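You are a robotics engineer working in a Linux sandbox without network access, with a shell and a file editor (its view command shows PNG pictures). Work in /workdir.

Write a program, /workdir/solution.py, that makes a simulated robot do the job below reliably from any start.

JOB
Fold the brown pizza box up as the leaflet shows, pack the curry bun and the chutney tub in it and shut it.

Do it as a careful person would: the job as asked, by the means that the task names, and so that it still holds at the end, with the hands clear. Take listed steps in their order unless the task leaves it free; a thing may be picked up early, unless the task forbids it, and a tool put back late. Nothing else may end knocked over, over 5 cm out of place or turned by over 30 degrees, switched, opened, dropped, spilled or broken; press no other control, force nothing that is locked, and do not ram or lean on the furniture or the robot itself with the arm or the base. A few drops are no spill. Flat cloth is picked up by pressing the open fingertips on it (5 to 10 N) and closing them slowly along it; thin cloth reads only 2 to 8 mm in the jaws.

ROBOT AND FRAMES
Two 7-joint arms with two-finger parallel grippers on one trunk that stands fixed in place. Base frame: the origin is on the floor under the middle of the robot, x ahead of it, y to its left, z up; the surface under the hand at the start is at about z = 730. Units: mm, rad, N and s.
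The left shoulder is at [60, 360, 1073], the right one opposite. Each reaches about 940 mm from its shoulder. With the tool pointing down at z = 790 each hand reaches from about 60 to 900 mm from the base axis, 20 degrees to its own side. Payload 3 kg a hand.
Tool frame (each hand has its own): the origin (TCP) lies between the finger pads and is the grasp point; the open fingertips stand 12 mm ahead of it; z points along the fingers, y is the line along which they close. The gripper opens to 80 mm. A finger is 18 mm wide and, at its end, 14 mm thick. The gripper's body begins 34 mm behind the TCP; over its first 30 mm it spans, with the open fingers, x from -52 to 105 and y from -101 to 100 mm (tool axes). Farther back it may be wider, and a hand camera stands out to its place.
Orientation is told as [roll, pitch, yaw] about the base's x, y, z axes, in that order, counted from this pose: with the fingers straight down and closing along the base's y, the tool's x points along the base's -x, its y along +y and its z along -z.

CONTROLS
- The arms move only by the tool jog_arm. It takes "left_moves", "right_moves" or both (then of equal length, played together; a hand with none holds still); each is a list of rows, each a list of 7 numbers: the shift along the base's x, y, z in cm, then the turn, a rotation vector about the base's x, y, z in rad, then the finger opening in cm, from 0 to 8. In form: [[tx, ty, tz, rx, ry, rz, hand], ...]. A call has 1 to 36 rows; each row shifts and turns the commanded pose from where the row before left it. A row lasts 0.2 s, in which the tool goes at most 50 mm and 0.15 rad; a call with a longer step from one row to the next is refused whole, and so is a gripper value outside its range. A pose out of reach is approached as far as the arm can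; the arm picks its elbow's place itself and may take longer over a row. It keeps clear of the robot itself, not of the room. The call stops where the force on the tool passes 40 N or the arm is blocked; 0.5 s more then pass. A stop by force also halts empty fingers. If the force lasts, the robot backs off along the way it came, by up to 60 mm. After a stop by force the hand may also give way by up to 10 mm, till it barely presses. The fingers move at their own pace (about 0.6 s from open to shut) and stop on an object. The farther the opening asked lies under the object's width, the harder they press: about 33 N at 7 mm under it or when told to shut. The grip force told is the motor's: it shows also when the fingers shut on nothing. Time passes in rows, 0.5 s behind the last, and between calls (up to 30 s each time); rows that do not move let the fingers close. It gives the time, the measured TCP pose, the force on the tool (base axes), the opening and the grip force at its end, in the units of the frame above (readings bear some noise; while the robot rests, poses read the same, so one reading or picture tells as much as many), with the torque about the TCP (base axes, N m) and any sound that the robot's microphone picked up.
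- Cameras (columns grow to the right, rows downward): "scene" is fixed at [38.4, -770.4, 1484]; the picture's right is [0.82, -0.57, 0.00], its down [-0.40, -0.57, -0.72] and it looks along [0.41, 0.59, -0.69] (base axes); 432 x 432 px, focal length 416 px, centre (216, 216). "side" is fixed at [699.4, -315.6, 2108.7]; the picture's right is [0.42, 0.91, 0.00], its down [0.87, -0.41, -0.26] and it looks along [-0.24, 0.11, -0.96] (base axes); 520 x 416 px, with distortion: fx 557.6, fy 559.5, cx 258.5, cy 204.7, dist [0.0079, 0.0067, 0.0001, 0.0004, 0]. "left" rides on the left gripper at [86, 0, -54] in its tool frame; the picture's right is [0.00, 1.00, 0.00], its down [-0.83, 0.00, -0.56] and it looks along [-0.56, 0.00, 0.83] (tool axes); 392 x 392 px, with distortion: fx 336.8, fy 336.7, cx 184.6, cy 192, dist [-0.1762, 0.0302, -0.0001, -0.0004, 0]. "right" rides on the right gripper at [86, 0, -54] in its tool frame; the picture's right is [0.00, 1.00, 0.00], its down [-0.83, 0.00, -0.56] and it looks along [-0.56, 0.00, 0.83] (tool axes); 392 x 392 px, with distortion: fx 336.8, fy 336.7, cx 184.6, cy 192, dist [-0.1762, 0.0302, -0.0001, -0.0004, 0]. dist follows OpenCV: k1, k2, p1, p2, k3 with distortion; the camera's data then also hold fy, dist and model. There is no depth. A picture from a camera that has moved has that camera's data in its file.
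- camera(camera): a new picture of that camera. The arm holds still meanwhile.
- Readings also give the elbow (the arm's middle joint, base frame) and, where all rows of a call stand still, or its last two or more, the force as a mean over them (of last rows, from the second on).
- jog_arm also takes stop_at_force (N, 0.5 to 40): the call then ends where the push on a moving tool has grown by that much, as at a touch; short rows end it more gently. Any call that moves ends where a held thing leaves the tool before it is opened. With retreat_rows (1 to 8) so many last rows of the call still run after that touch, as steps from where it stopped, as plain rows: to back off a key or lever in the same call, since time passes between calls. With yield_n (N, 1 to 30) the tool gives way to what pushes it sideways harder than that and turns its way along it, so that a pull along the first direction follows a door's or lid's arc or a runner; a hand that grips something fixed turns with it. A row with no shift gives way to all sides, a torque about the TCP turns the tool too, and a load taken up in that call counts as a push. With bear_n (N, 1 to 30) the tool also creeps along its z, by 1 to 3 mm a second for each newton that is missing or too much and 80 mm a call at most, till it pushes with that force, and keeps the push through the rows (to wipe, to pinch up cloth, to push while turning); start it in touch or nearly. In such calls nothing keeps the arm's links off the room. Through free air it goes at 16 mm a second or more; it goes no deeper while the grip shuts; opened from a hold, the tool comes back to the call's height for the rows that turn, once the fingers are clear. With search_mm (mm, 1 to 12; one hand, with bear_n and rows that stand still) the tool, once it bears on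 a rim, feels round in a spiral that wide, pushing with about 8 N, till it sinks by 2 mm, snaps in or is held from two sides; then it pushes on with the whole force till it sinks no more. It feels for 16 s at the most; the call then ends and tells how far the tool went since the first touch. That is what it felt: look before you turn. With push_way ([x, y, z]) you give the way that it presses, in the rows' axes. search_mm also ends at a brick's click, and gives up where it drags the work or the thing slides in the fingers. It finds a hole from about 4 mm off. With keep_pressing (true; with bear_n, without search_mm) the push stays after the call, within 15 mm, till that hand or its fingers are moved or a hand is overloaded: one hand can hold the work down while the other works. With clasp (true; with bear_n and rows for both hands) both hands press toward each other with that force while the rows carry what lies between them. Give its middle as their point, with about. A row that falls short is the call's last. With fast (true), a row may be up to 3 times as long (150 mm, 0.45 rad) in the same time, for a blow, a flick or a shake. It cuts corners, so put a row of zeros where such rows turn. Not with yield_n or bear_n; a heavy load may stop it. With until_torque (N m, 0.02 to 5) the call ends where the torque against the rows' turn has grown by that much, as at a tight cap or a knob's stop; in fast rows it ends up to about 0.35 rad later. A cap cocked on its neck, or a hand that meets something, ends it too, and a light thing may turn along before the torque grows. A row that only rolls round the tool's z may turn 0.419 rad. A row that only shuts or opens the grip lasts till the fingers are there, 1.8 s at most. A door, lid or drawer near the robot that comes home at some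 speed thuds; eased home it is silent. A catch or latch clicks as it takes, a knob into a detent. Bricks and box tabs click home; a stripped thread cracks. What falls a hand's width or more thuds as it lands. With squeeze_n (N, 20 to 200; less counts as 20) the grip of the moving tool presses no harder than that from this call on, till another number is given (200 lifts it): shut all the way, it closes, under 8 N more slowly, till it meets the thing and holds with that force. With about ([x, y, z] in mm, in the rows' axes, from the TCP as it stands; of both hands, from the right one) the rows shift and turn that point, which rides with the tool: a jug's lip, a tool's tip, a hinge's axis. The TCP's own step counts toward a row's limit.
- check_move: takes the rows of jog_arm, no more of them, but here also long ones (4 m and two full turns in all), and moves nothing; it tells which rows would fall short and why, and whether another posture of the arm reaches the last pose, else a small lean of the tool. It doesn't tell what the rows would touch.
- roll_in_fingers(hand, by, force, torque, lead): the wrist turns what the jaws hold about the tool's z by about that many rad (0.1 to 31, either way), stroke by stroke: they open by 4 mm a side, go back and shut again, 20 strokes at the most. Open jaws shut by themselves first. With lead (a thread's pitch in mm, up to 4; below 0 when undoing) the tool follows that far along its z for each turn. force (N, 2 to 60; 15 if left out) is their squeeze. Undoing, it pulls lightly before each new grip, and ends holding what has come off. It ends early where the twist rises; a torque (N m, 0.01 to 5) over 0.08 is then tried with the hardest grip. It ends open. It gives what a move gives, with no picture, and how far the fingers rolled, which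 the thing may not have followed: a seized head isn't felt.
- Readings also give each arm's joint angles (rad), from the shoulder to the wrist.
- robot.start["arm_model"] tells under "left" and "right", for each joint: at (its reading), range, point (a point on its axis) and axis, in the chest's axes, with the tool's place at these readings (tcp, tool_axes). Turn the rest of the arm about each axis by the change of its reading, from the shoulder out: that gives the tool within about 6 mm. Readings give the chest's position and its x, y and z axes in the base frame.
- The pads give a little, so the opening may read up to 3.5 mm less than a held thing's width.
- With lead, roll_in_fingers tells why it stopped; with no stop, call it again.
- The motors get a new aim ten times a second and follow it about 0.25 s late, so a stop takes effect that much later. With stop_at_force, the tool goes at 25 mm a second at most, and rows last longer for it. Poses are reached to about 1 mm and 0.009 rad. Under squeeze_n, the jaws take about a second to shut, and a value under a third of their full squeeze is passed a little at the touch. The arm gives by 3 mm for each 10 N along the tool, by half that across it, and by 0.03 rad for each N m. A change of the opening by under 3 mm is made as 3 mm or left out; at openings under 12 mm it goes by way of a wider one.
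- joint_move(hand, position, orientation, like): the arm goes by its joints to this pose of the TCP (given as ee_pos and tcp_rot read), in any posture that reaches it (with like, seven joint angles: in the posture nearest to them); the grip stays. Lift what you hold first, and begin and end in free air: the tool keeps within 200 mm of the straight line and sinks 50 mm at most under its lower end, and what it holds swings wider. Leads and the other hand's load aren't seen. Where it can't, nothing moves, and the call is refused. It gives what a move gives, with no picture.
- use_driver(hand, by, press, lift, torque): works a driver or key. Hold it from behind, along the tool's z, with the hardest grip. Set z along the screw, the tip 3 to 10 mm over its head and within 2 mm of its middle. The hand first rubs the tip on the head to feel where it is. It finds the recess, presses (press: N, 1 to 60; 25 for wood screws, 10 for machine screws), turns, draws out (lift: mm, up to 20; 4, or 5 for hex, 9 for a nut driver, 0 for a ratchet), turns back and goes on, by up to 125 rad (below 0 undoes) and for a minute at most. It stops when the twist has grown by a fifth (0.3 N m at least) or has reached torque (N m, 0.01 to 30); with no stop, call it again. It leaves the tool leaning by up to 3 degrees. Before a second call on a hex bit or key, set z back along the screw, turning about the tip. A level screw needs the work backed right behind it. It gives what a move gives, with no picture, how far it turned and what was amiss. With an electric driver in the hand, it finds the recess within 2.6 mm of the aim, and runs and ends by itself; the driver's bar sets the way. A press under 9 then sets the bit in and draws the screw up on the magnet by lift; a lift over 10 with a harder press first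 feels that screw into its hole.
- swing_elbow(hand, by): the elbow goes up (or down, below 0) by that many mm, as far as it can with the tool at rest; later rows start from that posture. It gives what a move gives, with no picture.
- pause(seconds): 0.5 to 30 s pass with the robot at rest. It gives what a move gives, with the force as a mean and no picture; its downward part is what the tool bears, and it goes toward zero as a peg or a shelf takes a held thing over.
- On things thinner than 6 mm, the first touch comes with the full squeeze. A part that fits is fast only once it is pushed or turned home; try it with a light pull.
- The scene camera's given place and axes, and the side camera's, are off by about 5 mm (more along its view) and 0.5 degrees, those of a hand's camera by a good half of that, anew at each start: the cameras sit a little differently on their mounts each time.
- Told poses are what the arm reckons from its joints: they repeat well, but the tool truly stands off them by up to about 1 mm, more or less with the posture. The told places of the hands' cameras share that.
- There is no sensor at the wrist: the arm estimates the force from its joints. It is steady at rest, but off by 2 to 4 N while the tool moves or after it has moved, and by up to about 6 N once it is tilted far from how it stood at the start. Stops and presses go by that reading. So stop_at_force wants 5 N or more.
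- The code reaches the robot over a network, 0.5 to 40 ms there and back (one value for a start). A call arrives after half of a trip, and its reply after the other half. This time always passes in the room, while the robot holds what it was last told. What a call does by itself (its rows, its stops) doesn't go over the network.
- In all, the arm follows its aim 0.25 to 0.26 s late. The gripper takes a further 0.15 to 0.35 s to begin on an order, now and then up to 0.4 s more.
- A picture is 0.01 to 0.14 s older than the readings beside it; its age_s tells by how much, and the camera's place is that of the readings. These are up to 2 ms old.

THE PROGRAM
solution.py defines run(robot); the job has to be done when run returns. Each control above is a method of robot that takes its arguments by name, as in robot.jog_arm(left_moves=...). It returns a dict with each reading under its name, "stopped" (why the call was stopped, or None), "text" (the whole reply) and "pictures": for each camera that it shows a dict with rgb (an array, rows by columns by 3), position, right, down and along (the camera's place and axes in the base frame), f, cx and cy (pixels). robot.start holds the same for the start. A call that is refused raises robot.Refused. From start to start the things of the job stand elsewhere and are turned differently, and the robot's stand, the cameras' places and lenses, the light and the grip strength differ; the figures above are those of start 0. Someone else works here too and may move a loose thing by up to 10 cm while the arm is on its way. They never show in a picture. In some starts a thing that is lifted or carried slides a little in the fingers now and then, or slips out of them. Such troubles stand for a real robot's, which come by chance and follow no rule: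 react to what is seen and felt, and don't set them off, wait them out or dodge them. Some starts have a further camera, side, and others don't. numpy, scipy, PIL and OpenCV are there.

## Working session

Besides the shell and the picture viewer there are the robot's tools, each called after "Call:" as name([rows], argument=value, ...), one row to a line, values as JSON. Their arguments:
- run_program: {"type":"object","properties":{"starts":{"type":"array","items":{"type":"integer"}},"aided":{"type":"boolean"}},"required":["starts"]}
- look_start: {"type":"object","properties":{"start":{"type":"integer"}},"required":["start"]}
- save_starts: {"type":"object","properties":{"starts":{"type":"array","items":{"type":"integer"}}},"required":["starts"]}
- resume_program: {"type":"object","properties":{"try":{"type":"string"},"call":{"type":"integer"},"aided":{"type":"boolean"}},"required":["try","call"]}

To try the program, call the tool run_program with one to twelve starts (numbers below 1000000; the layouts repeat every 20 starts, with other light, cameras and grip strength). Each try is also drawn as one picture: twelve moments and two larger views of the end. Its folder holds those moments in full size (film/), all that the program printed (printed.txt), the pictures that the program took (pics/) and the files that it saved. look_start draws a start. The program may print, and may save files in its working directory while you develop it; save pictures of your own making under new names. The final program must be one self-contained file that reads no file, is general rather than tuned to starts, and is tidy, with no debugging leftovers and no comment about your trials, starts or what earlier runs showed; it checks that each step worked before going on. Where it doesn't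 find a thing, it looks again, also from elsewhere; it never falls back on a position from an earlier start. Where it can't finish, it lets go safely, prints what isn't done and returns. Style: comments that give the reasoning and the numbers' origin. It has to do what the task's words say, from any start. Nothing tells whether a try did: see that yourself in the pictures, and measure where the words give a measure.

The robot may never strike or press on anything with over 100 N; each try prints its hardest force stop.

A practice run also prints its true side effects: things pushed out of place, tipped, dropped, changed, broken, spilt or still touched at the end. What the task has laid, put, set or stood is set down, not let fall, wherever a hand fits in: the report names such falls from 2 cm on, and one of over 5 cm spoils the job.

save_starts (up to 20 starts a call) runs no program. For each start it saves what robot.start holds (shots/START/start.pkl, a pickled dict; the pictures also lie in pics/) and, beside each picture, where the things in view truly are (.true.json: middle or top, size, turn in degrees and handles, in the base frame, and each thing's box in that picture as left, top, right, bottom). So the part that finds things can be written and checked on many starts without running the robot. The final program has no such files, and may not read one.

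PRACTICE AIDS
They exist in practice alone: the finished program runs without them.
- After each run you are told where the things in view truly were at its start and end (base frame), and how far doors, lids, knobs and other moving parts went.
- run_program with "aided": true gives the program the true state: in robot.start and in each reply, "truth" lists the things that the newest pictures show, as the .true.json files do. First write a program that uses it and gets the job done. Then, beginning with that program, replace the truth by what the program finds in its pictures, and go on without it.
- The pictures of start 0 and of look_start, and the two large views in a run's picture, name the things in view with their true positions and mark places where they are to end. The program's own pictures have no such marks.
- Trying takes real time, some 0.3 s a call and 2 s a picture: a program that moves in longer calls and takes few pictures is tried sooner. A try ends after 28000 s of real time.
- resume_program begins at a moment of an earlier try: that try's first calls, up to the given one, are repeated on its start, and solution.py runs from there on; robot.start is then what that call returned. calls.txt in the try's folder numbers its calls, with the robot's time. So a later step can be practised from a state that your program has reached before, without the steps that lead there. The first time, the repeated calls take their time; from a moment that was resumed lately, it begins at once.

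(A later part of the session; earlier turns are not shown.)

Call:
run_program(starts=[4,8,9,12], aided=true)

```text
start 4: the program ran to its end; ended at 399 s after 213 calls; force stops 9, the hardest at 40 N; side effects: none; picture: runs/083_start4/film.png
truly, at the start (base frame, mm): brown pizza box middle [441.0, -192.0, 731.0], turned 177.0 degrees; curry bun middle [603.0, 105.0, 757.0], turned 141.0 degrees; brown pizza box inside top [441.0, -194.0, 733.0], turned 177.0 degrees; chutney tub middle [672.0, 191.0, 756.0], turned 141.0 degrees; serving board middle [628.0, 136.0, 736.0], turned 141.0 degrees; pizza box leaflet middle [787.0, -308.0, 863.0], turned -98.0 degrees; brown pizza box left back ear middle [543.0, -310.0, 731.0], turned to 0.0 degrees (shut 90.0, open 0.0); brown pizza box left lid wing middle [528.0, -421.0, 731.0], turned to 0.0 degrees (shut 90.0, open 0.0); brown pizza box back wall middle [435.0, -305.0, 731.0], turned to -0.0 degrees (shut 90.0, open 0.0); brown pizza box lid middle [430.0, -413.0, 731.0], turned to 0.0 degrees (shut 90.0, open 0.0); brown pizza box left side middle [549.0, -198.0, 731.0], turned to 0.0 degrees (shut 90.0, open 0.0); brown pizza box inner wall middle [449.0, -30.0, 731.0], turned to 0.0 degrees (shut 90.0, open 0.0); brown pizza box left front ear middle [554.0, -82.0, 731.0], turned to -0.0 degrees (shut 90.0, open 0.0); brown pizza box wall top middle [448.0, -54.0, 731.0], turned to -0.0 degrees (shut 90.0, open 0.0); teal t-shirt middle [571.0, 490.0, 752.0], its own corners (two of the hem, then the upper outer ends) [[521.0, 467.0, 733.0], [576.0, 496.0, 732.0], [604.0, 428.0, 731.0], [528.0, 605.0, 731.0]], the middle of its top edge [617.0, 525.0, 732.0], 22% lying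 open; brown pizza box lid flap middle [424.0, -517.0, 731.0], turned to 0.0 degrees (shut 90.0, open 0.0)
truly, at the end (base frame, mm): brown pizza box middle [444.0, -189.0, 732.0], turned 155.0 degrees; curry bun middle [603.0, 105.0, 757.0], turned 141.0 degrees; brown pizza box inside top [444.0, -190.0, 733.0], turned 155.0 degrees; chutney tub middle [672.0, 191.0, 756.0], turned 141.0 degrees; brown pizza box lid flap middle [306.0, -481.0, 737.0], turned to 20.2 degrees (shut 90.0, open 0.0); brown pizza box back wall middle [396.0, -291.0, 732.0], turned to -0.1 degrees (shut 90.0, open 0.0); brown pizza box left side middle [530.0, -229.0, 752.0], turned to 68.7 degrees (shut 90.0, open 0.0); brown pizza box left back ear middle [481.0, -331.0, 752.0], turned to 0.1 degrees (shut 90.0, open 0.0); brown pizza box lid middle [350.0, -389.0, 731.0], turned to 0.1 degrees (shut 90.0, open 0.0); brown pizza box left lid wing middle [437.0, -433.0, 736.0], turned to 17.4 degrees (shut 90.0, open 0.0); brown pizza box right side middle [347.0, -143.0, 732.0], turned to 0.4 degrees (shut 90.0, open 0.0); brown pizza box right back ear middle [299.0, -244.0, 732.0], turned to 0.3 degrees (shut 90.0, open 0.0); brown pizza box right lid wing middle [276.0, -357.0, 748.0], turned to 96.9 degrees (shut 90.0, open 0.0); brown pizza box front wall middle [493.0, -86.0, 732.0], turned to 0.3 degrees (shut 90.0, open 0.0); brown pizza box left front ear middle [579.0, -125.0, 752.0], turned to -0.0 degrees (shut 90.0, open 0.0); brown pizza box wall top middle [504.0, -64.0, 732.0], turned to -0.1 degrees (shut 90.0, open 0.0)
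truly, parts that move: brown pizza box left back ear turns from 90 (shut) to 0 (open) degrees: 0 at the start, 0 to 0.1 on the way, 0.1 at the end; brown pizza box left lid wing turns from 90 (shut) to 0 (open) degrees: 0 at the start, 0 to 31.1 on the way, 17.4 at the end; brown pizza box back wall turns from 90 (shut) to 0 (open) degrees: -0 at the start, -0.1 to 0.7 on the way, -0.1 at the end; brown pizza box lid turns from 90 (shut) to 0 (open) degrees: 0 at the start, -0.3 to 0.1 on the way, 0.1 at the end; brown pizza box left side turns from 90 (shut) to 0 (open) degrees: 0 at the start, 0 to 117.8 on the way, 68.7 at the end; brown pizza box inner wall turns from 90 (shut) to 0 (open) degrees: 0 at the start, 0 to 0 on the way, -0 at the end; brown pizza box left front ear turns from 90 (shut) to 0 (open) degrees: -0 at the start, -0 to -0 on the way, -0 at the end; brown pizza box wall top turns from 90 (shut) to 0 (open) degrees: -0 at the start, -0.1 to -0 on the way, -0.1 at the end
The left hand could not draw back: left hand out of reach, approached as far as the arm can: row 1 (row 1: the arm would meet the other arm; short by 16.0 mm and 0.0 rad)
The left hand could not draw back: left hand out of reach, approached as far as the arm can: row 1 (row 1: the arm would meet the other arm; short by 16.0 mm and 0.0 rad)
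The left hand could not draw back: left hand out of reach, approached as far as the arm can: row 1 (row 1: the arm would meet the other arm; short by 16.0 mm and 0.0 rad)
The left hand could not draw back: left hand out of reach, approached as far as the arm can: row 1 (row 1: the arm would meet the other arm; short by 16.0 mm and 0.0 rad)
The right hand could not draw back: stopped in row 4 (right hand): the arm was blocked (arm near the robot's body); the commanded pose is now the measured one
The box is folded, packed and shut.

start 8: the program ran to its end; ended at 277 s after 158 calls; force stops 5, the hardest at 40 N; side effects: none; picture: runs/083_start8/film.png
truly, at the start (base frame, mm): brown pizza box middle [419.0, -156.0, 731.0], turned 172.0 degrees; curry bun middle [442.0, 110.0, 757.0], turned 104.0 degrees; brown pizza box inside top [419.0, -158.0, 733.0], turned 172.0 degrees; chutney tub middle [549.0, 136.0, 756.0], turned 104.0 degrees; brown pizza box left back ear middle [510.0, -283.0, 731.0], turned to 0.0 degrees (shut 90.0, open 0.0); brown pizza box left side middle [526.0, -172.0, 731.0], turned to -0.0 degrees (shut 90.0, open 0.0); brown pizza box back wall middle [403.0, -269.0, 731.0], turned to 0.0 degrees (shut 90.0, open 0.0); brown pizza box left lid wing middle [485.0, -392.0, 731.0], turned to 0.0 degrees (shut 90.0, open 0.0); pizza box leaflet middle [738.0, -152.0, 863.0], turned -84.0 degrees; brown pizza box left front ear middle [542.0, -57.0, 732.0], turned to -0.0 degrees (shut 90.0, open 0.0); brown pizza box lid middle [388.0, -375.0, 731.0], turned to 0.0 degrees (shut 90.0, open 0.0); brown pizza box front wall middle [435.0, -44.0, 731.0], turned to -0.0 degrees (shut 90.0, open 0.0); brown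 pizza box right back ear middle [297.0, -253.0, 731.0], turned to 0.0 degrees (shut 90.0, open 0.0); brown pizza box right side middle [312.0, -141.0, 731.0], turned to 0.0 degrees (shut 90.0, open 0.0); brown pizza box wall top middle [439.0, -20.0, 731.0], turned to 0.0 degrees (shut 90.0, open 0.0); serving board middle [481.0, 120.0, 736.0], turned 104.0 degrees
truly, at the end (base frame, mm): brown pizza box middle [414.0, -159.0, 731.0], turned 177.0 degrees; curry bun middle [442.0, 111.0, 757.0], turned 103.0 degrees; brown pizza box inside top [414.0, -161.0, 733.0], turned 177.0 degrees; chutney tub middle [549.0, 136.0, 756.0], turned 103.0 degrees; brown pizza box back wall middle [408.0, -272.0, 731.0], turned to -0.0 degrees (shut 90.0, open 0.0); brown pizza box right side middle [321.0, -154.0, 752.0], turned to 70.1 degrees (shut 90.0, open 0.0); brown pizza box left side middle [511.0, -164.0, 751.0], turned to 63.2 degrees (shut 90.0, open 0.0); brown pizza box right back ear middle [315.0, -266.0, 752.0], turned to 0.1 degrees (shut 90.0, open 0.0); brown pizza box left back ear middle [504.0, -277.0, 751.0], turned to 0.4 degrees (shut 90.0, open 0.0); brown pizza box lid flap middle [396.0, -483.0, 732.0], turned to 0.1 degrees (shut 90.0, open 0.0); brown pizza box lid middle [402.0, -380.0, 731.0], turned to -0.0 degrees (shut 90.0, open 0.0); brown pizza box right lid wing middle [304.0, -377.0, 732.0], turned to 0.3 degrees (shut 90.0, open 0.0); brown pizza box front wall middle [421.0, -46.0, 732.0], turned to 0.4 degrees (shut 90.0, open 0.0); brown pizza box left lid wing middle [500.0, -388.0, 732.0], turned to 0.1 degrees (shut 90.0, open 0.0); brown pizza box right front ear middle [327.0, -39.0, 752.0], turned to -0.0 degrees (shut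 90.0, open 0.0); brown pizza box left front ear middle [517.0, -49.0, 751.0], turned to -0.0 degrees (shut 90.0, open 0.0)
truly, parts that move: brown pizza box left back ear turns from 90 (shut) to 0 (open) degrees: 0 at the start, 0 to 0.5 on the way, 0.4 at the end; brown pizza box left side turns from 90 (shut) to 0 (open) degrees: -0 at the start, -0 to 107.8 on the way, 63.2 at the end; brown pizza box back wall turns from 90 (shut) to 0 (open) degrees: 0 at the start, 0 to 0.5 on the way, -0 at the end; brown pizza box left lid wing turns from 90 (shut) to 0 (open) degrees: 0 at the start, 0 to 0.1 on the way, 0.1 at the end; brown pizza box left front ear turns from 90 (shut) to 0 (open) degrees: -0 at the start, -0 to -0 on the way, -0 at the end; brown pizza box lid turns from 90 (shut) to 0 (open) degrees: 0 at the start, -0.5 to 0 on the way, -0 at the end; brown pizza box front wall turns from 90 (shut) to 0 (open) degrees: -0 at the start, -0 to 0.4 on the way, 0.4 at the end; brown pizza box right back ear turns from 90 (shut) to 0 (open) degrees: 0 at the start, 0 to 0.1 on the way, 0.1 at the end
The box is folded, packed and shut.

start 9: the program ran to its end; ended at 255 s after 140 calls; force stops 3, the hardest at 40 N; side effects: none; picture: runs/083_start9/film.png
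truly, at the start (base frame, mm): brown pizza box middle [463.0, -157.0, 731.0], turned 177.0 degrees; curry bun middle [523.0, 164.0, 757.0], turned -74.0 degrees; brown pizza box inside top [463.0, -158.0, 733.0], turned 177.0 degrees; chutney tub middle [418.0, 134.0, 756.0], turned -74.0 degrees; pizza box leaflet middle [732.0, -244.0, 863.0], turned -98.0 degrees; serving board middle [485.0, 153.0, 736.0], turned -74.0 degrees; brown pizza box left back ear middle [565.0, -275.0, 731.0], turned to 0.0 degrees (shut 90.0, open 0.0); brown pizza box left lid wing middle [550.0, -386.0, 731.0], turned to 0.0 degrees (shut 90.0, open 0.0); brown pizza box left side middle [571.0, -162.0, 731.0], turned to 0.0 degrees (shut 90.0, open 0.0); brown pizza box back wall middle [457.0, -270.0, 731.0], turned to -0.0 degrees (shut 90.0, open 0.0); brown pizza box lid middle [452.0, -378.0, 731.0], turned to 0.0 degrees (shut 90.0, open 0.0); brown pizza box inner wall middle [472.0, 6.0, 731.0], turned to 0.0 degrees (shut 90.0, open 0.0); brown pizza box wall top middle [470.0, -19.0, 731.0], turned to 0.0 degrees (shut 90.0, open 0.0); brown pizza box left front ear middle [577.0, -47.0, 731.0], turned to -0.0 degrees (shut 90.0, open 0.0); teal t-shirt middle [521.0, 540.0, 752.0], its own corners (two of the hem, then the upper outer ends) [[471.0, 517.0, 733.0], [526.0, 546.0, 732.0], [554.0, 478.0, 731.0], [478.0, 655.0, 731.0]], the middle of its top edge [567.0, 575.0, 732.0], 22% lying open; brown pizza box lid flap middle [446.0, -481.0, 731.0], turned to 0.0 degrees (shut 90.0, open 0.0)
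truly, at the end (base frame, mm): brown pizza box middle [469.0, -148.0, 731.0], turned -177.0 degrees; curry bun middle [523.0, 164.0, 757.0], turned -74.0 degrees; brown pizza box inside top [469.0, -150.0, 733.0], turned -177.0 degrees; chutney tub middle [418.0, 134.0, 756.0], turned -74.0 degrees; brown pizza box lid flap middle [484.0, -472.0, 736.0], turned to 16.7 degrees (shut 90.0, open 0.0); brown pizza box back wall middle [474.0, -262.0, 731.0], turned to -0.0 degrees (shut 90.0, open 0.0); brown pizza box left side middle [563.0, -144.0, 752.0], turned to 69.5 degrees (shut 90.0, open 0.0); brown pizza box left back ear middle [568.0, -256.0, 752.0], turned to 0.1 degrees (shut 90.0, open 0.0); brown pizza box lid middle [479.0, -369.0, 731.0], turned to -0.0 degrees (shut 90.0, open 0.0); brown pizza box right lid wing middle [399.0, -376.0, 748.0], turned to 95.5 degrees (shut 90.0, open 0.0); brown pizza box right side middle [361.0, -153.0, 732.0], turned to 1.1 degrees (shut 90.0, open 0.0); brown pizza box right back ear middle [366.0, -266.0, 732.0], turned to 1.1 degrees (shut 90.0, open 0.0); brown pizza box left lid wing middle [578.0, -368.0, 732.0], turned to 0.2 degrees (shut 90.0, open 0.0); brown pizza box front wall middle [463.0, -35.0, 732.0], turned to 0.6 degrees (shut 90.0, open 0.0); brown pizza box left front ear middle [557.0, -29.0, 752.0], turned to -0.0 degrees (shut 90.0, open 0.0); brown pizza box wall top middle [462.0, -10.0, 732.0], turned to -0.1 degrees (shut 90.0, open 0.0)
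truly, parts that move: brown pizza box left back ear turns from 90 (shut) to 0 (open) degrees: 0 at the start, 0 to 0.1 on the way, 0.1 at the end; brown pizza box left lid wing turns from 90 (shut) to 0 (open) degrees: 0 at the start, 0 to 0.2 on the way, 0.2 at the end; brown pizza box left side turns from 90 (shut) to 0 (open) degrees: 0 at the start, 0 to 118.1 on the way, 69.5 at the end; brown pizza box back wall turns from 90 (shut) to 0 (open) degrees: -0 at the start, -0 to 0.4 on the way, -0 at the end; brown pizza box lid turns from 90 (shut) to 0 (open) degrees: 0 at the start, -0.4 to 0 on the way, -0 at the end; brown pizza box inner wall turns from 90 (shut) to 0 (open) degrees: 0 at the start, 0 to 0 on the way, -0 at the end; brown pizza box wall top turns from 90 (shut) to 0 (open) degrees: 0 at the start, -0.1 to 0 on the way, -0.1 at the end; brown pizza box left front ear turns from 90 (shut) to 0 (open) degrees: -0 at the start, -0 to -0 on the way, -0 at the end
The left hand could not draw back: left hand out of reach, approached as far as the arm can: row 1 (row 1: the arm would meet the other arm; short by 9.0 mm and 0.0 rad)
The left hand could not draw back: left hand out of reach, approached as far as the arm can: row 1 (row 1: the arm would meet the other arm; short by 11.0 mm and 0.0 rad)
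The left hand could not draw back: left hand out of reach, approached as far as the arm can: row 1 (row 1: the arm would meet the other arm; short by 11.0 mm and 0.0 rad)
The left hand could not draw back: left hand out of reach, approached as far as the arm can: row 1 (row 1: the arm would meet the other arm; short by 11.0 mm and 0.0 rad)
The left hand could not draw back: left hand out of reach, approached as far as the arm can: row 3 (row 3: the arm would meet the other arm; short by 13.0 mm and 0.0 rad)
The left hand could not draw back: left hand out of reach, approached as far as the arm can: row 1 (row 1: the arm would meet the other arm; short by 17.0 mm and 0.0 rad)
The left hand could not draw back: left hand out of reach, approached as far as the arm can: row 1 (row 1: the arm would meet the other arm; short by 17.0 mm and 0.0 rad)
The left hand could not draw back: left hand out of reach, approached as far as the arm can: row 1 (row 1: the arm would meet the other arm; short by 17.0 mm and 0.0 rad)
The box is folded, packed and shut.

start 12: the program ran to its end; ended at 467 s after 279 calls; force stops 12, the hardest at 41 N; side effects: bun box is still touched; picture: runs/083_start12/film.png
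truly, at the start (base frame, mm): brown pizza box middle [425.0, -134.0, 731.0], turned 177.0 degrees; curry bun middle [390.0, 137.0, 757.0], turned 112.0 degrees; brown pizza box inside top [425.0, -135.0, 733.0], turned 177.0 degrees; chutney tub middle [492.0, 179.0, 756.0], turned 112.0 degrees; pizza box leaflet middle [728.0, -242.0, 863.0], turned -90.0 degrees; brown pizza box left lid wing middle [513.0, -362.0, 731.0], turned to 0.0 degrees (shut 90.0, open 0.0); brown pizza box left back ear middle [528.0, -251.0, 731.0], turned to 0.0 degrees (shut 90.0, open 0.0); brown pizza box lid middle [415.0, -355.0, 731.0], turned to 0.0 degrees (shut 90.0, open 0.0); brown pizza box back wall middle [420.0, -247.0, 731.0], turned to -0.0 degrees (shut 90.0, open 0.0); brown pizza box left side middle [533.0, -139.0, 731.0], turned to 0.0 degrees (shut 90.0, open 0.0); brown pizza box lid flap middle [410.0, -458.0, 731.0], turned to 0.0 degrees (shut 90.0, open 0.0); serving board middle [427.0, 152.0, 736.0], turned 112.0 degrees; brown pizza box right lid wing middle [316.0, -353.0, 731.0], turned to 0.0 degrees (shut 90.0, open 0.0); brown pizza box right back ear middle [312.0, -241.0, 731.0], turned to 0.0 degrees (shut 90.0, open 0.0); brown pizza box left front ear middle [539.0, -24.0, 731.0], turned to -0.0 degrees (shut 90.0, open 0.0); brown pizza box inner wall middle [433.0, 29.0, 731.0], turned to 0.0 degrees (shut 90.0, open 0.0)
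truly, at the end (base frame, mm): brown pizza box middle [515.0, -137.0, 731.0], turned 164.0 degrees; curry bun middle [390.0, 137.0, 757.0], turned 112.0 degrees; brown pizza box inside top [515.0, -139.0, 733.0], turned 164.0 degrees; chutney tub middle [492.0, 179.0, 756.0], turned 112.0 degrees; brown pizza box back wall middle [484.0, -246.0, 731.0], turned to 0.2 degrees (shut 90.0, open 0.0); brown pizza box left back ear middle [575.0, -271.0, 751.0], turned to 0.2 degrees (shut 90.0, open 0.0); brown pizza box left side middle [606.0, -163.0, 752.0], turned to 68.4 degrees (shut 90.0, open 0.0); brown pizza box right back ear middle [382.0, -217.0, 739.0], turned to 0.1 degrees (shut 90.0, open 0.0); brown pizza box right side middle [412.0, -108.0, 739.0], turned to 21.8 degrees (shut 90.0, open 0.0); brown pizza box lid middle [455.0, -350.0, 732.0], turned to -0.2 degrees (shut 90.0, open 0.0); brown pizza box left lid wing middle [532.0, -375.0, 748.0], turned to 96.3 degrees (shut 90.0, open 0.0); brown pizza box lid flap middle [431.0, -438.0, 748.0], turned to 74.4 degrees (shut 90.0, open 0.0); brown pizza box right lid wing middle [361.0, -327.0, 738.0], turned to 22.2 degrees (shut 90.0, open 0.0); brown pizza box front wall middle [545.0, -28.0, 732.0], turned to 0.4 degrees (shut 90.0, open 0.0); brown pizza box left front ear middle [637.0, -51.0, 752.0], turned to 0.2 degrees (shut 90.0, open 0.0); brown pizza box wall top middle [552.0, -4.0, 732.0], turned to -0.1 degrees (shut 90.0, open 0.0)
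truly, parts that move: brown pizza box left lid wing turns from 90 (shut) to 0 (open) degrees: 0 at the start, 0 to 160.5 on the way, 96.3 at the end; brown pizza box left back ear turns from 90 (shut) to 0 (open) degrees: 0 at the start, 0 to 0.3 on the way, 0.2 at the end; brown pizza box lid turns from 90 (shut) to 0 (open) degrees: 0 at the start, -0.5 to 1.1 on the way, -0.2 at the end; brown pizza box back wall turns from 90 (shut) to 0 (open) degrees: -0 at the start, -0.2 to 0.8 on the way, 0.2 at the end; brown pizza box left side turns from 90 (shut) to 0 (open) degrees: 0 at the start, 0 to 117.2 on the way, 68.4 at the end; brown pizza box lid flap turns from 90 (shut) to 0 (open) degrees: 0 at the start, 0 to 146.2 on the way, 74.4 at the end; brown pizza box right lid wing turns from 90 (shut) to 0 (open) degrees: 0 at the start, 0 to 40.6 on the way, 22.2 at the end; brown pizza box right back ear turns from 90 (shut) to 0 (open) degrees: 0 at the start, 0 to 0.3 on the way, 0.1 at the end
The box is folded, packed and shut.
```

```bash
cd /workdir; ./lg 083_start9 . 190 | head -140
```

```text
== setup t=0 elbows [array([ 164.,  339., 1382.]), array([ 172., -348., 1379.])]
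[1] go_home L(587.8 240.3 200.0) F(-1 2 1) R(623.1 -297.3 200.7) F(-3 1 1) box<463 -157 731 -3/0> bun<523 164 757 -74/0> tub<418 134 756 -74/0> board<485 153 736 -74/0> leaf<732 -244 863 -98
[2] go_home L(469.4 60.8 199.4) F(1 2 -0) R(478.8 -400.2 199.5) F(-1 0 0)
[3] take_posture L(469.9 59.8 200.2) F(-1 1 -2)
[4] take_posture R(479.6 -399.9 200.0) F(-2 1 1)
[5] logged L(0.2 171.1 169.9) F(1 1 -1) R(1.0 -299.1 170.1) F(-0 1 -0)
@@ 5 3 15
== near side t=10 elbows [array([ 244.,  355., 1343.]), array([  90., -383., 1397.])]
[7] look_from L(-0.3 168.6 170.0) F(0 2 0) R(-0.3 -79.7 89.8) F(0 -1 1)
[8] hold R(-0.5 -77.0 11.8) F(-0 -1 0)
[9] hold R(-0.1 -78.7 3.4) F(-2 -2 7)
[10] press R(0.0 -78.6 3.3) F(-6 -3 21)
[11] press R(0.0 -78.6 3.2) F(-7 -4 24)
[12] look_from L(0.2 130.4 170.2) F(-2 2 -1) R(0.1 -78.5 3.2) F(-7 -4 24)
[13] press R(0.2 -78.5 3.2) F(-8 -4 27)
[14] descend L(-89.3 68.1 82.8) F(1 2 0) R(0.3 -78.4 3.2) F(-7 -3 26) SHORT row 6 (row 6: the arm would meet the other arm; short by 13.0 mm and 0.0 rad)
!! left hand out of reach, approached as far as the arm can: row 6 (row 6: the arm would meet the other arm; short by 13.0 mm and 0.0 rad)
[15] let_go L(-89.3 68.1 87.4) F(0 1 -1) R(0.3 -78.4 3.2) F(-8 -4 28) SHORT row 1 (row 1: the arm would meet the other arm; short by 9.0 mm and 0.0 rad)
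[16] let_go L(-89.2 68.0 87.3) F(0 1 -1) R(0.4 -78.4 3.2) F(-7 -4 26) SHORT row 1 (row 1: the arm would meet the other arm; short by 11.0 mm and 0.0 rad)
[17] let_go L(-89.2 68.0 87.3) F(0 1 -1) R(0.4 -78.4 3.2) F(-7 -4 26) SHORT row 1 (row 1: the arm would meet the other arm; short by 11.0 mm and 0.0 rad)
[18] let_go L(-89.2 68.0 87.3) F(0 1 -1) R(0.4 -78.4 3.2) F(-7 -4 26) SHORT row 1 (row 1: the arm would meet the other arm; short by 11.0 mm and 0.0 rad)
[19] let_go R(0.1 -78.7 4.5) F(-1 -1 1)
[20] let_go R(-0.6 -79.5 100.3) F(-1 -0 -1)
== far side t=27 elbows [array([ 281.,  281., 1300.]), array([ 170., -326., 1379.])]
[21] look_from L(-0.4 169.3 170.0) F(0 1 0) R(-0.3 -77.9 89.6) F(-1 1 1)
[22] hold R(0.4 -77.7 12.1) F(-1 0 -2)
[23] hold R(-0.2 -77.9 3.5) F(-3 1 5)
[24] press R(-0.2 -77.9 3.3) F(-7 -1 21)
[25] press R(-0.1 -77.8 3.3) F(-7 -1 21)
[26] press R(-0.1 -77.8 3.3) F(-8 -2 24)
[27] look_from L(0.4 130.6 169.9) F(-0 1 0) R(-0.0 -77.8 3.3) F(-8 -2 25)
[28] press R(-0.0 -77.8 3.3) F(-9 -2 27)
[29] descend L(97.0 61.6 10.5) F(1 1 0) R(0.2 -77.7 3.2) F(-9 -2 28)
[30] set_beside L(97.3 62.3 2.0) F(1 -0 2) R(0.2 -77.7 3.3) F(-8 -2 27)
[31] set_beside L(88.2 63.1 3.9) F(8 1 -1) R(0.2 -77.4 3.2) F(-8 -1 27)
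[32] press_card L(88.2 63.4 2.0) F(8 0 2) R(-0.0 -77.5 3.2) F(-8 -1 27)
[33] press L(88.3 63.3 1.7) F(6 3 10) R(0.1 -77.5 3.2) F(-8 -0 26)
[34] press L(88.3 63.3 1.7) F(4 4 15) R(0.1 -77.5 3.2) F(-8 -1 26)
[35] pinch_up L(91.2 63.1 17.5) F(4 5 11) R(-0.1 -77.2 3.1) F(-8 -1 26) Ls=4
[36] pinch_up L(87.9 62.3 23.5) F(0 2 -4) R(-0.0 -77.2 3.1) F(-7 1 25)
[37] rise L(88.2 62.1 75.1) F(-0 2 -2) R(0.1 -77.2 3.1) F(-8 -1 27)
[38] look_from L(0.7 131.0 169.7) F(-0 2 1) R(0.2 -77.2 3.1) F(-7 -0 26)
[39] press R(-0.1 -78.1 3.1) F(-8 -0 29)
[40] descend L(96.6 60.7 10.4) F(-0 1 -1) R(-0.0 -78.1 3.1) F(-8 -1 30)
[41] set_beside L(96.9 62.3 2.3) F(-0 0 2) R(0.1 -78.1 3.1) F(-7 -0 28)
[42] set_beside L(88.9 63.0 4.5) F(7 -0 -2) g80.1/1.9N R(0.0 -77.9 3.1) F(-7 0 29)
[43] press_card L(88.6 63.1 2.0) F(8 1 3) g80.1/1.6N R(0.1 -77.7 3.1) F(-8 0 29)
[44] press L(88.7 63.1 1.7) F(6 4 10) g80.1/1.4N R(0.1 -77.7 3.1) F(-7 0 28)
[45] press L(88.7 63.1 1.7) F(4 5 13) g80.1/1.3N R(0.1 -77.7 3.1) F(-7 0 28)
[46] press L(88.7 63.1 1.7) F(4 6 15) g80.1/1.6N R(0.1 -77.7 3.1) F(-7 -0 28)
[47] pinch_up L(94.4 64.3 18.4) F(12 7 13) g47.3/5.8N R(-0.5 -77.5 3.0) F(-9 1 29) Ls=43 box<461 -155 731 -1/0>
[48] pinch_up L(108.6 62.5 17.9) F(-1 1 -2) R(-0.1 -78.0 3.0) F(-7 -0 28) Ls=18
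[49] rise L(108.8 62.2 75.5) F(1 1 -3) R(-0.1 -78.0 3.0) F(-7 -1 28)
[50] look_from L(0.7 130.6 169.4) F(1 -0 -0) R(0.0 -78.0 3.0) F(-7 -1 29)
[51] descend L(92.0 61.7 10.9) F(0 1 2) R(1.1 -77.8 3.2) F(-7 -1 29)
[52] fold_over L(86.7 62.3 5.2) F(6 0 -1) R(1.2 -77.8 3.2) F(-7 -0 28) Ls=21
[53] press_card L(87.5 62.2 2.8) F(7 1 3) R(1.2 -77.8 3.2) F(-7 0 29) Ls=17
[54] press L(87.5 62.2 2.5) F(4 3 10) R(1.2 -77.8 3.2) F(-6 -0 28)
[55] press L(87.3 62.3 2.0) F(3 5 14) R(1.2 -77.8 3.2) F(-6 -0 28)
[56] fold_over L(65.5 60.9 16.2) F(12 2 13) g23.8/8.1N R(0.8 -77.6 3.2) F(-7 -1 29) Ls=118
[57] wait L(64.9 61.2 16.0) F(10 3 13) g23.5/7.5N R(0.7 -77.5 3.2) F(-7 -0 29)
[58] fold_over L(81.5 61.6 17.3) F(8 3 14) R(0.3 -77.4 2.9) F(-8 0 29) Ls=70
[59] fold_over L(77.0 61.8 19.2) F(1 3 -2) R(0.4 -77.4 2.9) F(-8 0 29)
[60] fold_over L(80.9 61.8 44.4) F(-0 2 -3) R(0.6 -77.5 2.9) F(-7 0 29)
[61] rise L(81.2 61.4 74.8) F(1 2 -2) R(0.8 -77.5 2.9) F(-7 0 28)
[62] look_from L(79.9 129.9 169.6) F(0 1 -1) R(1.1 -77.3 3.1) F(-7 -1 28)
== near wing t=112 elbows [array([ 270.,  297., 1315.]), array([ 259., -300., 1325.])]
[63] release R(-0.1 -77.9 69.8) F(-1 -0 -0)
[64] look_from L(0.0 -39.8 89.4) F(1 2 0) R(0.2 -300.0 170.6) F(-0 2 0)
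[65] hold L(-0.2 -41.3 12.6) F(-0 2 -0)
[66] hold L(0.3 -39.3 3.2) F(-1 3 5)
[67] press L(0.4 -39.6 3.0) F(-3 6 16)
[68] press L(0.5 -39.7 3.0) F(-4 8 20)
[69] press L(0.4 -39.9 3.0) F(-5 9 22)
[70] look_from L(0.5 -40.1 2.9) F(-6 8 24) R(0.8 -329.5 169.2) F(-1 1 2)
[71] press L(-0.4 -40.2 2.9) F(-6 8 24) box<462 -157 731 -1/0>
[72] press L(-0.3 -40.4 2.9) F(-7 10 28)
[73] descend L(0.3 -40.6 2.8) F(-5 8 28) R(-84.6 -200.4 9.5) F(-0 -0 2)
[74] set_beside L(0.4 -40.7 2.8) F(-5 8 27) R(-84.0 -200.1 2.5) F(-0 -2 7)
[75] set_beside L(0.9 -41.1 2.7) F(-3 7 26) R(-74.9 -200.2 3.0) F(-7 -1 4)
[76] press_card L(0.9 -41.1 2.7) F(-2 5 25) R(-75.0 -199.8 1.9) F(-9 -3 13)
[77] pinch_up R(-80.0 -200.7 8.2) F(1 1 2) box<464 -157 731 0/0> STOP stopped in row 9 (left hand): the force on the tool passed its limit at 40 N (the readings are from after the 
[78] pinch_up R(-80.3 -200.7 16.1) F(1 1 0)
[79] rise R(-80.3 -201.3 74.8) F(-0 1 -2)
[80] look_from R(0.1 -329.8 170.5) F(0 1 0)
[81] press L(1.1 -41.2 3.0) F(-2 6 17)
[82] press L(1.2 -41.4 2.9) F(-5 8 25)
[83] press L(1.3 -41.5 2.9) F(-5 8 26)
[84] descend L(1.6 -41.8 3.0) F(-4 7 26) R(-85.0 -199.9 11.0) F(-1 1 1)
[85] set_beside L(1.7 -41.9 3.0) F(-4 7 26) R(-83.1 -200.2 2.3) F(0 1 6) box<466 -159 731 0/0>
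[86] set_beside L(1.9 -42.1 3.0) F(-3 6 26) R(-74.0 -200.2 2.7) F(-7 -2 1) g80.1/1.5N
[87] press_card L(2.1 -42.2 3.0) F(-2 5 25) R(-73.7 -200.4 2.2) F(-8 0 10) g80.1/0.9N
[88] press L(2.1 -42.2 3.0) F(-2 5 25) R(-73.6 -200.3 2.2) F(-8 0 13) g80.1/0.9N
[89] pinch_up L(3.9 -42.0 2.9) F(3 4 25) R(-79.3 -201.2 15.1) F(-15 -2 21) g47.6/10.8N Rw=42
[90] pinch_up L(3.8 -42.1 2.9) F(1 5 25) R(-97.2 -200.3 14.6) F(0 -0 -0) Rw=18
[91] rise L(3.8 -42.1 2.9) F(2 5 24) R(-97.4 -200.2 74.6) F(1 1 1)
[92] look_from L(3.8 -42.2 2.9) F(2 5 25) R(0.9 -329.5 169.4) F(-1 -0 1)
[93] press L(0.1 -41.2 2.9) F(2 4 25)
[94] press L(0.1 -41.2 2.9) F(1 4 27)
[95] descend L(0.1 -41.2 2.9) F(1 4 27) R(-80.7 -199.5 11.4) F(-0 1 1)
[96] fold_over L(0.5 -41.3 2.9) F(2 2 26) R(-74.7 -200.5 4.4) F(-11 1 7)
[97] press_card L(0.7 -41.3 2.9) F(2 4 27) R(-74.3 -200.5 3.5) F(-13 2 14) Rw=15 box<468 -159 731 1/0>
[98] fold_over L(2.8 -41.1 2.7) F(6 4 25) R(-44.3 -200.6 10.2) F(-7 1 11) Rw=159
[99] wait L(2.7 -41.2 2.7) F(5 4 26) R(-44.1 -200.7 10.1) F(-6 0 11)
[100] fold_over L(3.1 -41.2 2.7) F(7 3 25) R(-62.7 -200.6 18.4) F(-9 2 15) Rw=96 box<469 -158 731 3/0>
[101] fold_over L(3.1 -41.2 2.7) F(6 4 25) R(-60.7 -200.8 20.2) F(-1 1 1)
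[102] fold_over L(2.9 -41.3 2.7) F(6 3 25) R(-64.5 -200.6 45.1) F(-1 1 -1)
[103] rise L(2.8 -41.4 2.7) F(6 4 25) R(-64.6 -200.5 74.5) F(-2 -0 1)
[104] look_from L(2.7 -41.4 2.7) F(6 4 26) R(-75.3 -329.9 171.1) F(-1 -0 0)
== far wing t=200 elbows [array([ 306.,  174., 1181.]), array([  60., -356., 1400.])]
[105] look_from L(-0.8 -41.5 2.7) F(6 1 24) R(0.8 -329.8 168.9) F(-0 -0 0)
[106] press L(-0.9 -41.5 2.7) F(6 3 27)
[107] descend R(84.0 -200.1 16.9) F(-0 -1 0) STOP stopped in row 10 (right hand): the force on the tool passed its limit at 40 N (the readings are from after th
!! stopped in row 10 (right hand): the force on the tool passed its limit at 40 N (the readings are from after the stop); the commanded pose is now the measured one
[108] let_go L(-0.8 -41.6 43.4) F(0 1 -0) SHORT row 3 (row 3: the arm would meet the other arm; short by 13.0 mm and 0.0 rad)
[109] let_go L(-0.9 -41.6 43.2) F(0 1 -0) SHORT row 1 (row 1: the arm would meet the other arm; short by 17.0 mm and 0.0 rad)
[110] let_go L(-0.9 -41.6 43.1) F(0 1 -0) SHORT row 1 (row 1: the arm would meet the other arm; short by 17.0 mm and 0.0 rad)
[111] let_go L(-0.9 -41.6 43.2) F(0 1 -0) SHORT row 1 (row 1: the arm would meet the other arm; short by 17.0 mm and 0.0 rad)
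[112] let_go R(84.0 -200.2 110.1) F(-1 0 -1)
== flap t=210 elbows [array([ 324.,  205., 1187.]), array([ 223., -384., 1355.])]
[113] look_from L(-0.9 -40.5 89.4) F(-0 1 0) R(-0.1 -300.5 170.3) F(1 0 -1)
[114] hold L(1.1 -39.3 12.5) F(-1 1 1)
[115] hold L(0.3 -39.5 3.2) F(-0 2 6)
[116] press L(0.3 -39.6 3.1) F(-2 5 16)
[117] press L(0.4 -39.7 3.0) F(-3 8 22)
[118] press L(0.5 -39.8 3.0) F(-4 9 24)
[119] look_from L(0.5 -40.0 3.1) F(-3 10 25) R(0.1 -349.7 170.5) F(-2 -0 1)
[120] press L(0.7 -39.2 3.0) F(-4 9 26)
[121] press L(0.7 -39.3 3.0) F(-4 9 26)
[122] press L(0.8 -39.4 3.0) F(-2 8 27)
[123] descend L(0.9 -39.9 3.1) F(-2 8 27) R(-0.4 -308.9 10.5) F(-0 -0 2)
[124] set_beside L(0.9 -40.0 3.1) F(-2 7 26) R(-0.0 -308.4 2.6) F(-2 1 7)
[125] set_beside L(1.0 -40.0 3.1) F(-2 8 27) R(0.4 -303.2 4.2) F(-1 -15 1)
[126] press_card L(1.0 -39.9 3.1) F(-2 8 27) R(0.3 -302.9 2.6) F(-2 -16 7)
[127] press L(1.0 -39.9 3.1) F(-2 8 27) R(0.4 -302.9 2.3) F(-4 -15 14)
[128] pinch_up L(1.5 -39.1 3.0) F(-1 11 27) R(0.8 -308.4 15.5) F(-2 -16 19) g47.9/9.2N fl=41 box<469 -155 731 3/0>
[129] pinch_up L(1.5 -39.5 3.0) F(-2 10 27) R(-0.2 -322.5 14.8) F(-0 3 -0) fl=17
[130] rise L(1.6 -39.6 2.9) F(-1 8 25) R(-0.2 -322.6 75.5) F(-2 0 -2)
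[131] look_from L(1.6 -39.8 2.9) F(-1 8 26) R(0.1 -349.7 170.2) F(1 1 -1)
[132] descend L(0.6 -41.9 2.9) F(-1 7 25) R(-0.5 -305.9 10.4) F(0 0 -0)
```

```bash
cd /workdir; for s in 4 8 12; do echo "--- $s"; ./lg 083_start$s "^==|@@|STOP|SHORT|pinch_up.* g[0-9]|pinch_up.*=|fold_over.*=" 400 | grep -v let_go | sed -E 's/stopped in //; s/the force on the tool passed its limit at/F/; s/\(the readings.*//; s/ [LR]\([-0-9. ]+\) F\([-0-9 ]+\)//g; s/short by.*//' | cut -c1-130; done
```

```text
--- 4
== setup t=0 elbows [array([ 159.,  329., 1383.]), array([ 111., -359., 1396.])]
@@ 5 3 15
== near side t=12 elbows [array([ 248.,  339., 1339.]), array([  76., -387., 1398.])]
[14] descend SHORT row 5 (row 5: the arm would meet the other arm; 
== far side t=29 elbows [array([ 282.,  268., 1294.]), array([ 153., -338., 1385.])]
[35] pinch_up Ls=12
[44] fold_over Ls=118 box<439 -191 731 -1/0>
[46] fold_over Ls=70
== near wing t=98 elbows [array([ 245.,  254., 1320.]), array([ 255., -315., 1331.])]
[69] pinch_up g52.3/16.0N Rw=46
[70] pinch_up Rw=20
[78] fold_over Rw=162 box<443 -194 731 0/0>
[80] fold_over Rw=97
== far wing t=182 elbows [array([ 270.,  135., 1181.]), array([  71., -314., 1396.])]
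[92] pinch_up box<441 -194 731 -1/0> STOP row 2 (right hand): F 40 N 
[105] pinch_up box<440 -197 731 -4/0> STOP row 11 (right hand): F 40 N 
[119] pinch_up box<439 -197 731 -6/0> STOP row 6 (left hand): F 40 N 
[132] pinch_up box<438 -199 731 -10/0> STOP row 4 (left hand): F 40 N 
[144] pinch_up Lw=9 box<436 -198 731 -14/0> STOP row 11 (right hand): F 40 N 
[157] pinch_up box<437 -200 731 -16/0> STOP row 6 (left hand): F 40 N 
[171] pinch_up g49.4/2.2N Lw=31 box<436 -198 731 -21/0> STOP row 10 (left hand): F 40 N 
[172] pinch_up Lw=15
[180] fold_over Lw=17
[183] fold_over Lw=18 box<437 -197 731 -25/0> STOP row 6 (left hand): F 40 N 
== flap t=343 elbows [array([ 257.,  150., 1227.]), array([ 135., -374., 1391.])]
[202] pinch_up g52.1/15.6N fl=45 box<439 -197 731 -25/0>
[203] pinch_up fl=21
[209] fold_over fl=36 box<442 -194 731 -25/0> STOP row 5 (left hand): F 40 N 
--- 8
== setup t=0 elbows [array([ 174.,  339., 1378.]), array([ 100., -344., 1397.])]
@@ 3 3 15
== near side t=9 elbows [array([ 230.,  356., 1352.]), array([  38., -387., 1398.])]
[21] pinch_up Rs=12 box<421 -157 731 -8/0>
[31] pinch_up g47.5/5.5N Rs=55 box<423 -157 731 -9/0>
[32] pinch_up Rs=25
[39] fold_over g26.5/10.2N Rs=119
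[41] fold_over Rs=70
== far side t=90 elbows [array([ 242.,  374., 1344.]), array([ 246., -295., 1334.])]
[53] pinch_up box<423 -157 731 -9/0> STOP row 11 (left hand): F 40 N 
[65] pinch_up STOP row 9 (left hand): F 40 N 
[77] pinch_up STOP row 10 (left hand): F 40 N 
[91] pinch_up Ls=4
[102] pinch_up box<419 -156 731 -7/0> STOP row 5 (right hand): F 40 N 
[103] pinch_up Ls=6 box<412 -158 731 -5/0>
[113] pinch_up g47.2/5.6N Ls=46
[114] pinch_up Ls=20
[124] fold_over g27.5/13.0N Ls=107
[126] fold_over Ls=63
== near wing t=236 elbows [array([ 237.,  285., 1337.]), array([ 247., -297., 1333.])]
[147] pinch_up box<415 -159 731 -3/0> STOP row 6 (right hand): F 40 N 
[150] look_from SHORT row 4 (row 4: joint 5, 6 at its end (1 is at the shoulder); 
== far wing t=272 elbows [array([ 258.,  191., 1270.]), array([ 206., -363., 1365.])]
[153] look_from SHORT row 1 (row 1: joint 5, 6 at its end (1 is at the shoulder); 
== flap t=275 elbows [array([ 258.,  190., 1270.]), array([ 203., -365., 1367.])]
[156] look_from SHORT row 1 (row 1: joint 5, 6 at its end (1 is at the shoulder); 
--- 12
== setup t=0 elbows [array([ 117.,  339., 1394.]), array([ 164., -353., 1383.])]
@@ 3 3 15
== near side t=9 elbows [array([ 208.,  358., 1364.]), array([  51., -370., 1399.])]
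[19] pinch_up Rs=7 box<430 -134 731 -4/0>
[29] pinch_up Rs=10 box<434 -135 732 -5/0> STOP row 5 (left hand): F 40 N 
[41] pinch_up box<446 -139 731 -7/0> STOP row 6 (left hand): F 40 N 
[53] pinch_up box<457 -144 731 -10/0> STOP row 2 (right hand): F 40 N 
[64] pinch_up g46.4/3.0N Rs=51 box<469 -151 731 -15/0>
[65] pinch_up Rs=22 STOP row 2 (right hand): F 40 N 
== far side t=96 elbows [array([ 334.,  315., 1245.]), array([ 149., -328., 1386.])]
[83] pinch_up Ls=10
[93] pinch_up g45.6/2.1N Ls=51 box<475 -154 731 -15/0>
[94] pinch_up g45.6/1.5N Ls=58
[102] fold_over g23.2/1.5N Ls=117
[104] fold_over Ls=69
== near wing t=175 elbows [array([ 309.,  302., 1277.]), array([ 262., -312., 1325.])]
[125] pinch_up box<478 -158 731 -14/0> STOP row 4 (left hand): F 40 N 
[136] pinch_up g47.6/8.7N Rw=41 box<485 -160 731 -11/0>
[137] pinch_up Rw=17
[146] fold_over Rw=22 box<488 -159 731 -8/0> STOP row 8 (right hand): F 41 N 
== far wing t=239 elbows [array([ 302.,  209., 1232.]), array([ 120., -327., 1392.])]
[164] pinch_up Lw=4 box<497 -160 731 -9/0> STOP row 11 (right hand): F 40 N 
[178] pinch_up Lw=6 box<497 -164 731 -10/0> STOP row 5 (left hand): F 40 N 
[191] pinch_up box<498 -166 731 -12/0> STOP row 6 (left hand): F 40 N 
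[204] pinch_up g46.4/5.6N Lw=45
[205] pinch_up Lw=19
[214] fold_over Lw=160 box<496 -167 731 -15/0>
[216] fold_over Lw=96
== flap t=364 elbows [array([ 316.,  174., 1154.]), array([ 136., -383., 1390.])]
[227] pinch_up fl=8 box<501 -159 731 -15/0> STOP row 11 (left hand): F 40 N 
[240] pinch_up g73.2/1.4N box<502 -158 731 -15/0> STOP row 2 (left hand): F 40 N 
[241] pinch_up g45.6/1.3N fl=13 box<506 -146 731 -15/0>
[253] pinch_up box<511 -142 731 -16/0> STOP row 5 (left hand): F 40 N 
[266] pinch_up g47.2/7.4N fl=55 box<515 -136 731 -16/0>
[267] pinch_up fl=25
[274] fold_over fl=146
[275] fold_over fl=74
```

```bash
cd /workdir; ls runs | grep -E "^06[0-2]"; for d in $(ls runs | grep -E "^062"); do echo "--- $d"; ./lg $d "^==|!!|STOP|SHORT|pry.*=|bend.*=" 400 | sed -E 's/stopped in //; s/the force on the tool passed its limit at/F/; s/\(the readings.*//; s/ [LR]\([-0-9. ]+\) F\([-0-9 ]+\)//g; s/short by.*//; s/elbows.*//' | cut -c1-90 | awk '/fold the (back|front) ears/{exit} {print}' | tr '\n' ';' | cut -c1-900; echo; done; grep -n "def pry" -A32 tmp/src_bak1/e_job.py
```

```text
060_start4
061_start4
062_start1
062_start10
062_start13
062_start6
--- 062_start1
== find the blank t=0 ;== fold the near side up t=17 ;[24] pry Rs=39 box<471 -13 731 -34/0>;[25] pry Rs=14;[29] bend Rs=120;[31] bend Rs=71;== move the blank to free room t=69 ;== fold the far side up t=89 ;[56] pry Ls=4;[63] pry g80.1/1.4N Ls=46;[64] pry Ls=18;[68] bend g80.1/0.9N Ls=115;[70] bend Ls=68;

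--- 062_start10
== find the blank t=0 ;== fold the near side up t=16 ;[21] pry SHORT row 1 (row 1: the arm would meet the other arm; ;!! fold the near side up Failed('left hand out of reach, approached as far as the arm can:;[42] pry Rs=40 box<357 -228 731 2/0>;[43] pry Rs=14;[47] bend Rs=114;[49] bend Rs=67;== move the blank to free room t=92 ;[52] release SHORT row 2 (row 2: the arm would meet the robot's body; ;!! move the blank to free room Failed("right hand out of reach, approached as far as the a;[56] let_go SHORT row 3 (row 3: the arm would meet the other arm; ;[57] go_home SHORT row 1 (row 1: the arm would meet the other arm; ;[62] go_home SHORT row 1 (row 1: the arm would meet the other arm; ;

--- 062_start13
== find the blank t=0 ;== fold the near side up t=17 ;[31] pry Rs=13 STOP row 7 (right hand): F 40 N ;!! fold the near side up Failed('row 7 (right hand): F 40 N ;[50] bend Rs=118 box<517 -47 731 -42/0>;[52] bend Rs=70;== move the blank to free room t=102 ;== fold the far side up t=121 ;[77] pry Ls=6;[82] bend Ls=118 box<448 -133 731 1/0>;[84] bend Ls=70;

--- 062_start6
== find the blank t=0 ;== fold the near side up t=15 ;!! fold the near side up Failed('it does not stay up');[54] pry Rs=3;[61] pry Rs=43 box<577 -242 731 -45/0>;[62] pry Rs=17 box<575 -240 731 -45/0>;[66] bend Rs=117;[68] bend Rs=69;== move the blank to free room t=146 ;== fold the far side up t=165 ;[93] pry Ls=7;[98] bend g80.1/0.9N Ls=117 box<482 -182 731 2/0>;[100] bend Ls=69;

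278:    def pry(self, edge, into, view_v):
279-        """Gets a flat panel off the table. The fingertip stands on the table beside it, is pressed against
280-        its cut edge and takes it up by friction. Let go at 48 degrees, the panel stays some degrees up."""
281-        hands, hand, depth = self.hands, edge.hand, edge.depth
282-        for more in (0, 1, -1, 2):
283-            if self.box[edge.panel] > 6:
284-                return
285-            hands.fly(hand, edge.at(depth + 7, 70), edge.at(depth + 7, 8), tool=edge.tool, grip=edge.grip, step=30)
286-            hands.go(hand, edge.at(depth + 6, 2.5), *[edge.at(depth + 6, up) for up in np.arange(1.6, -2.1, -0.9)], step=3)
287-            level = vec(0, 0, np.clip(hands.tip(hand)[2] - edge.at(0, 0)[2], -1, 1))
288-            bite = [edge.at(depth + 6, 0.8), edge.at(depth - 3.5, 0.8), edge.at(depth - 3.5, -2.5),
289-                    edge.at(depth - into - more, -2.5)]
290-            hands.go(hand, *(bite + level), step=2.5)
291-            press = into + more - max(hands.force(hand) @ edge.outward - 21, 0) / 2     # 2 N a mm; stay well under 40
292-            hands.go(hand, *[edge.arc(angle, press + angle / 20, 2.5) + level for angle in range(6, 49, 7)], step=8)
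293-            caught = (np.linalg.norm(hands.force(hand)) > 3.5
294-                      and np.linalg.norm(hands.tip(hand) - hands.aimed_tip(hand)) > 1.5)
295-            hands.go(hand, edge.at(depth + 6, 35), edge.at(depth + 6, 80), step=20)
296-            self.look_from(hand, view_v, {edge.panel: (0, 24)})
297-            if caught and self.box[edge.panel] > 2:
298-                return
299-        raise Failed('its edge does not come off the table')
300-
301-    def bend(self, edge, top, under, dwell=0, press=()):
302-        """Slides the finger under a pried panel and carries it over to the angle top. Card keeps about 0.63
303-        of what it is bent past 30 degrees, and more the longer it is kept there."""
304-        hands, hand, depth = self.hands, edge.hand, edge.depth
305-        rest = max(self.box[edge.panel], 0)
306-        out = depth * cos_sin(rest)[0]
307-        hands.fly(hand, edge.at(out + 8, depth + 30), edge.at(out + 8, 8), tool=edge.tool, grip=edge.grip, step=30)
308-        way = [edge.arc(angle, 5, under) for angle in (*range(20, top, 10), top) if angle > rest]
309-        hands.go(hand, edge.at(out + 5, 2), edge.at(out - 3, 2), *way, *press, step=6)
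310-        if dwell:
```

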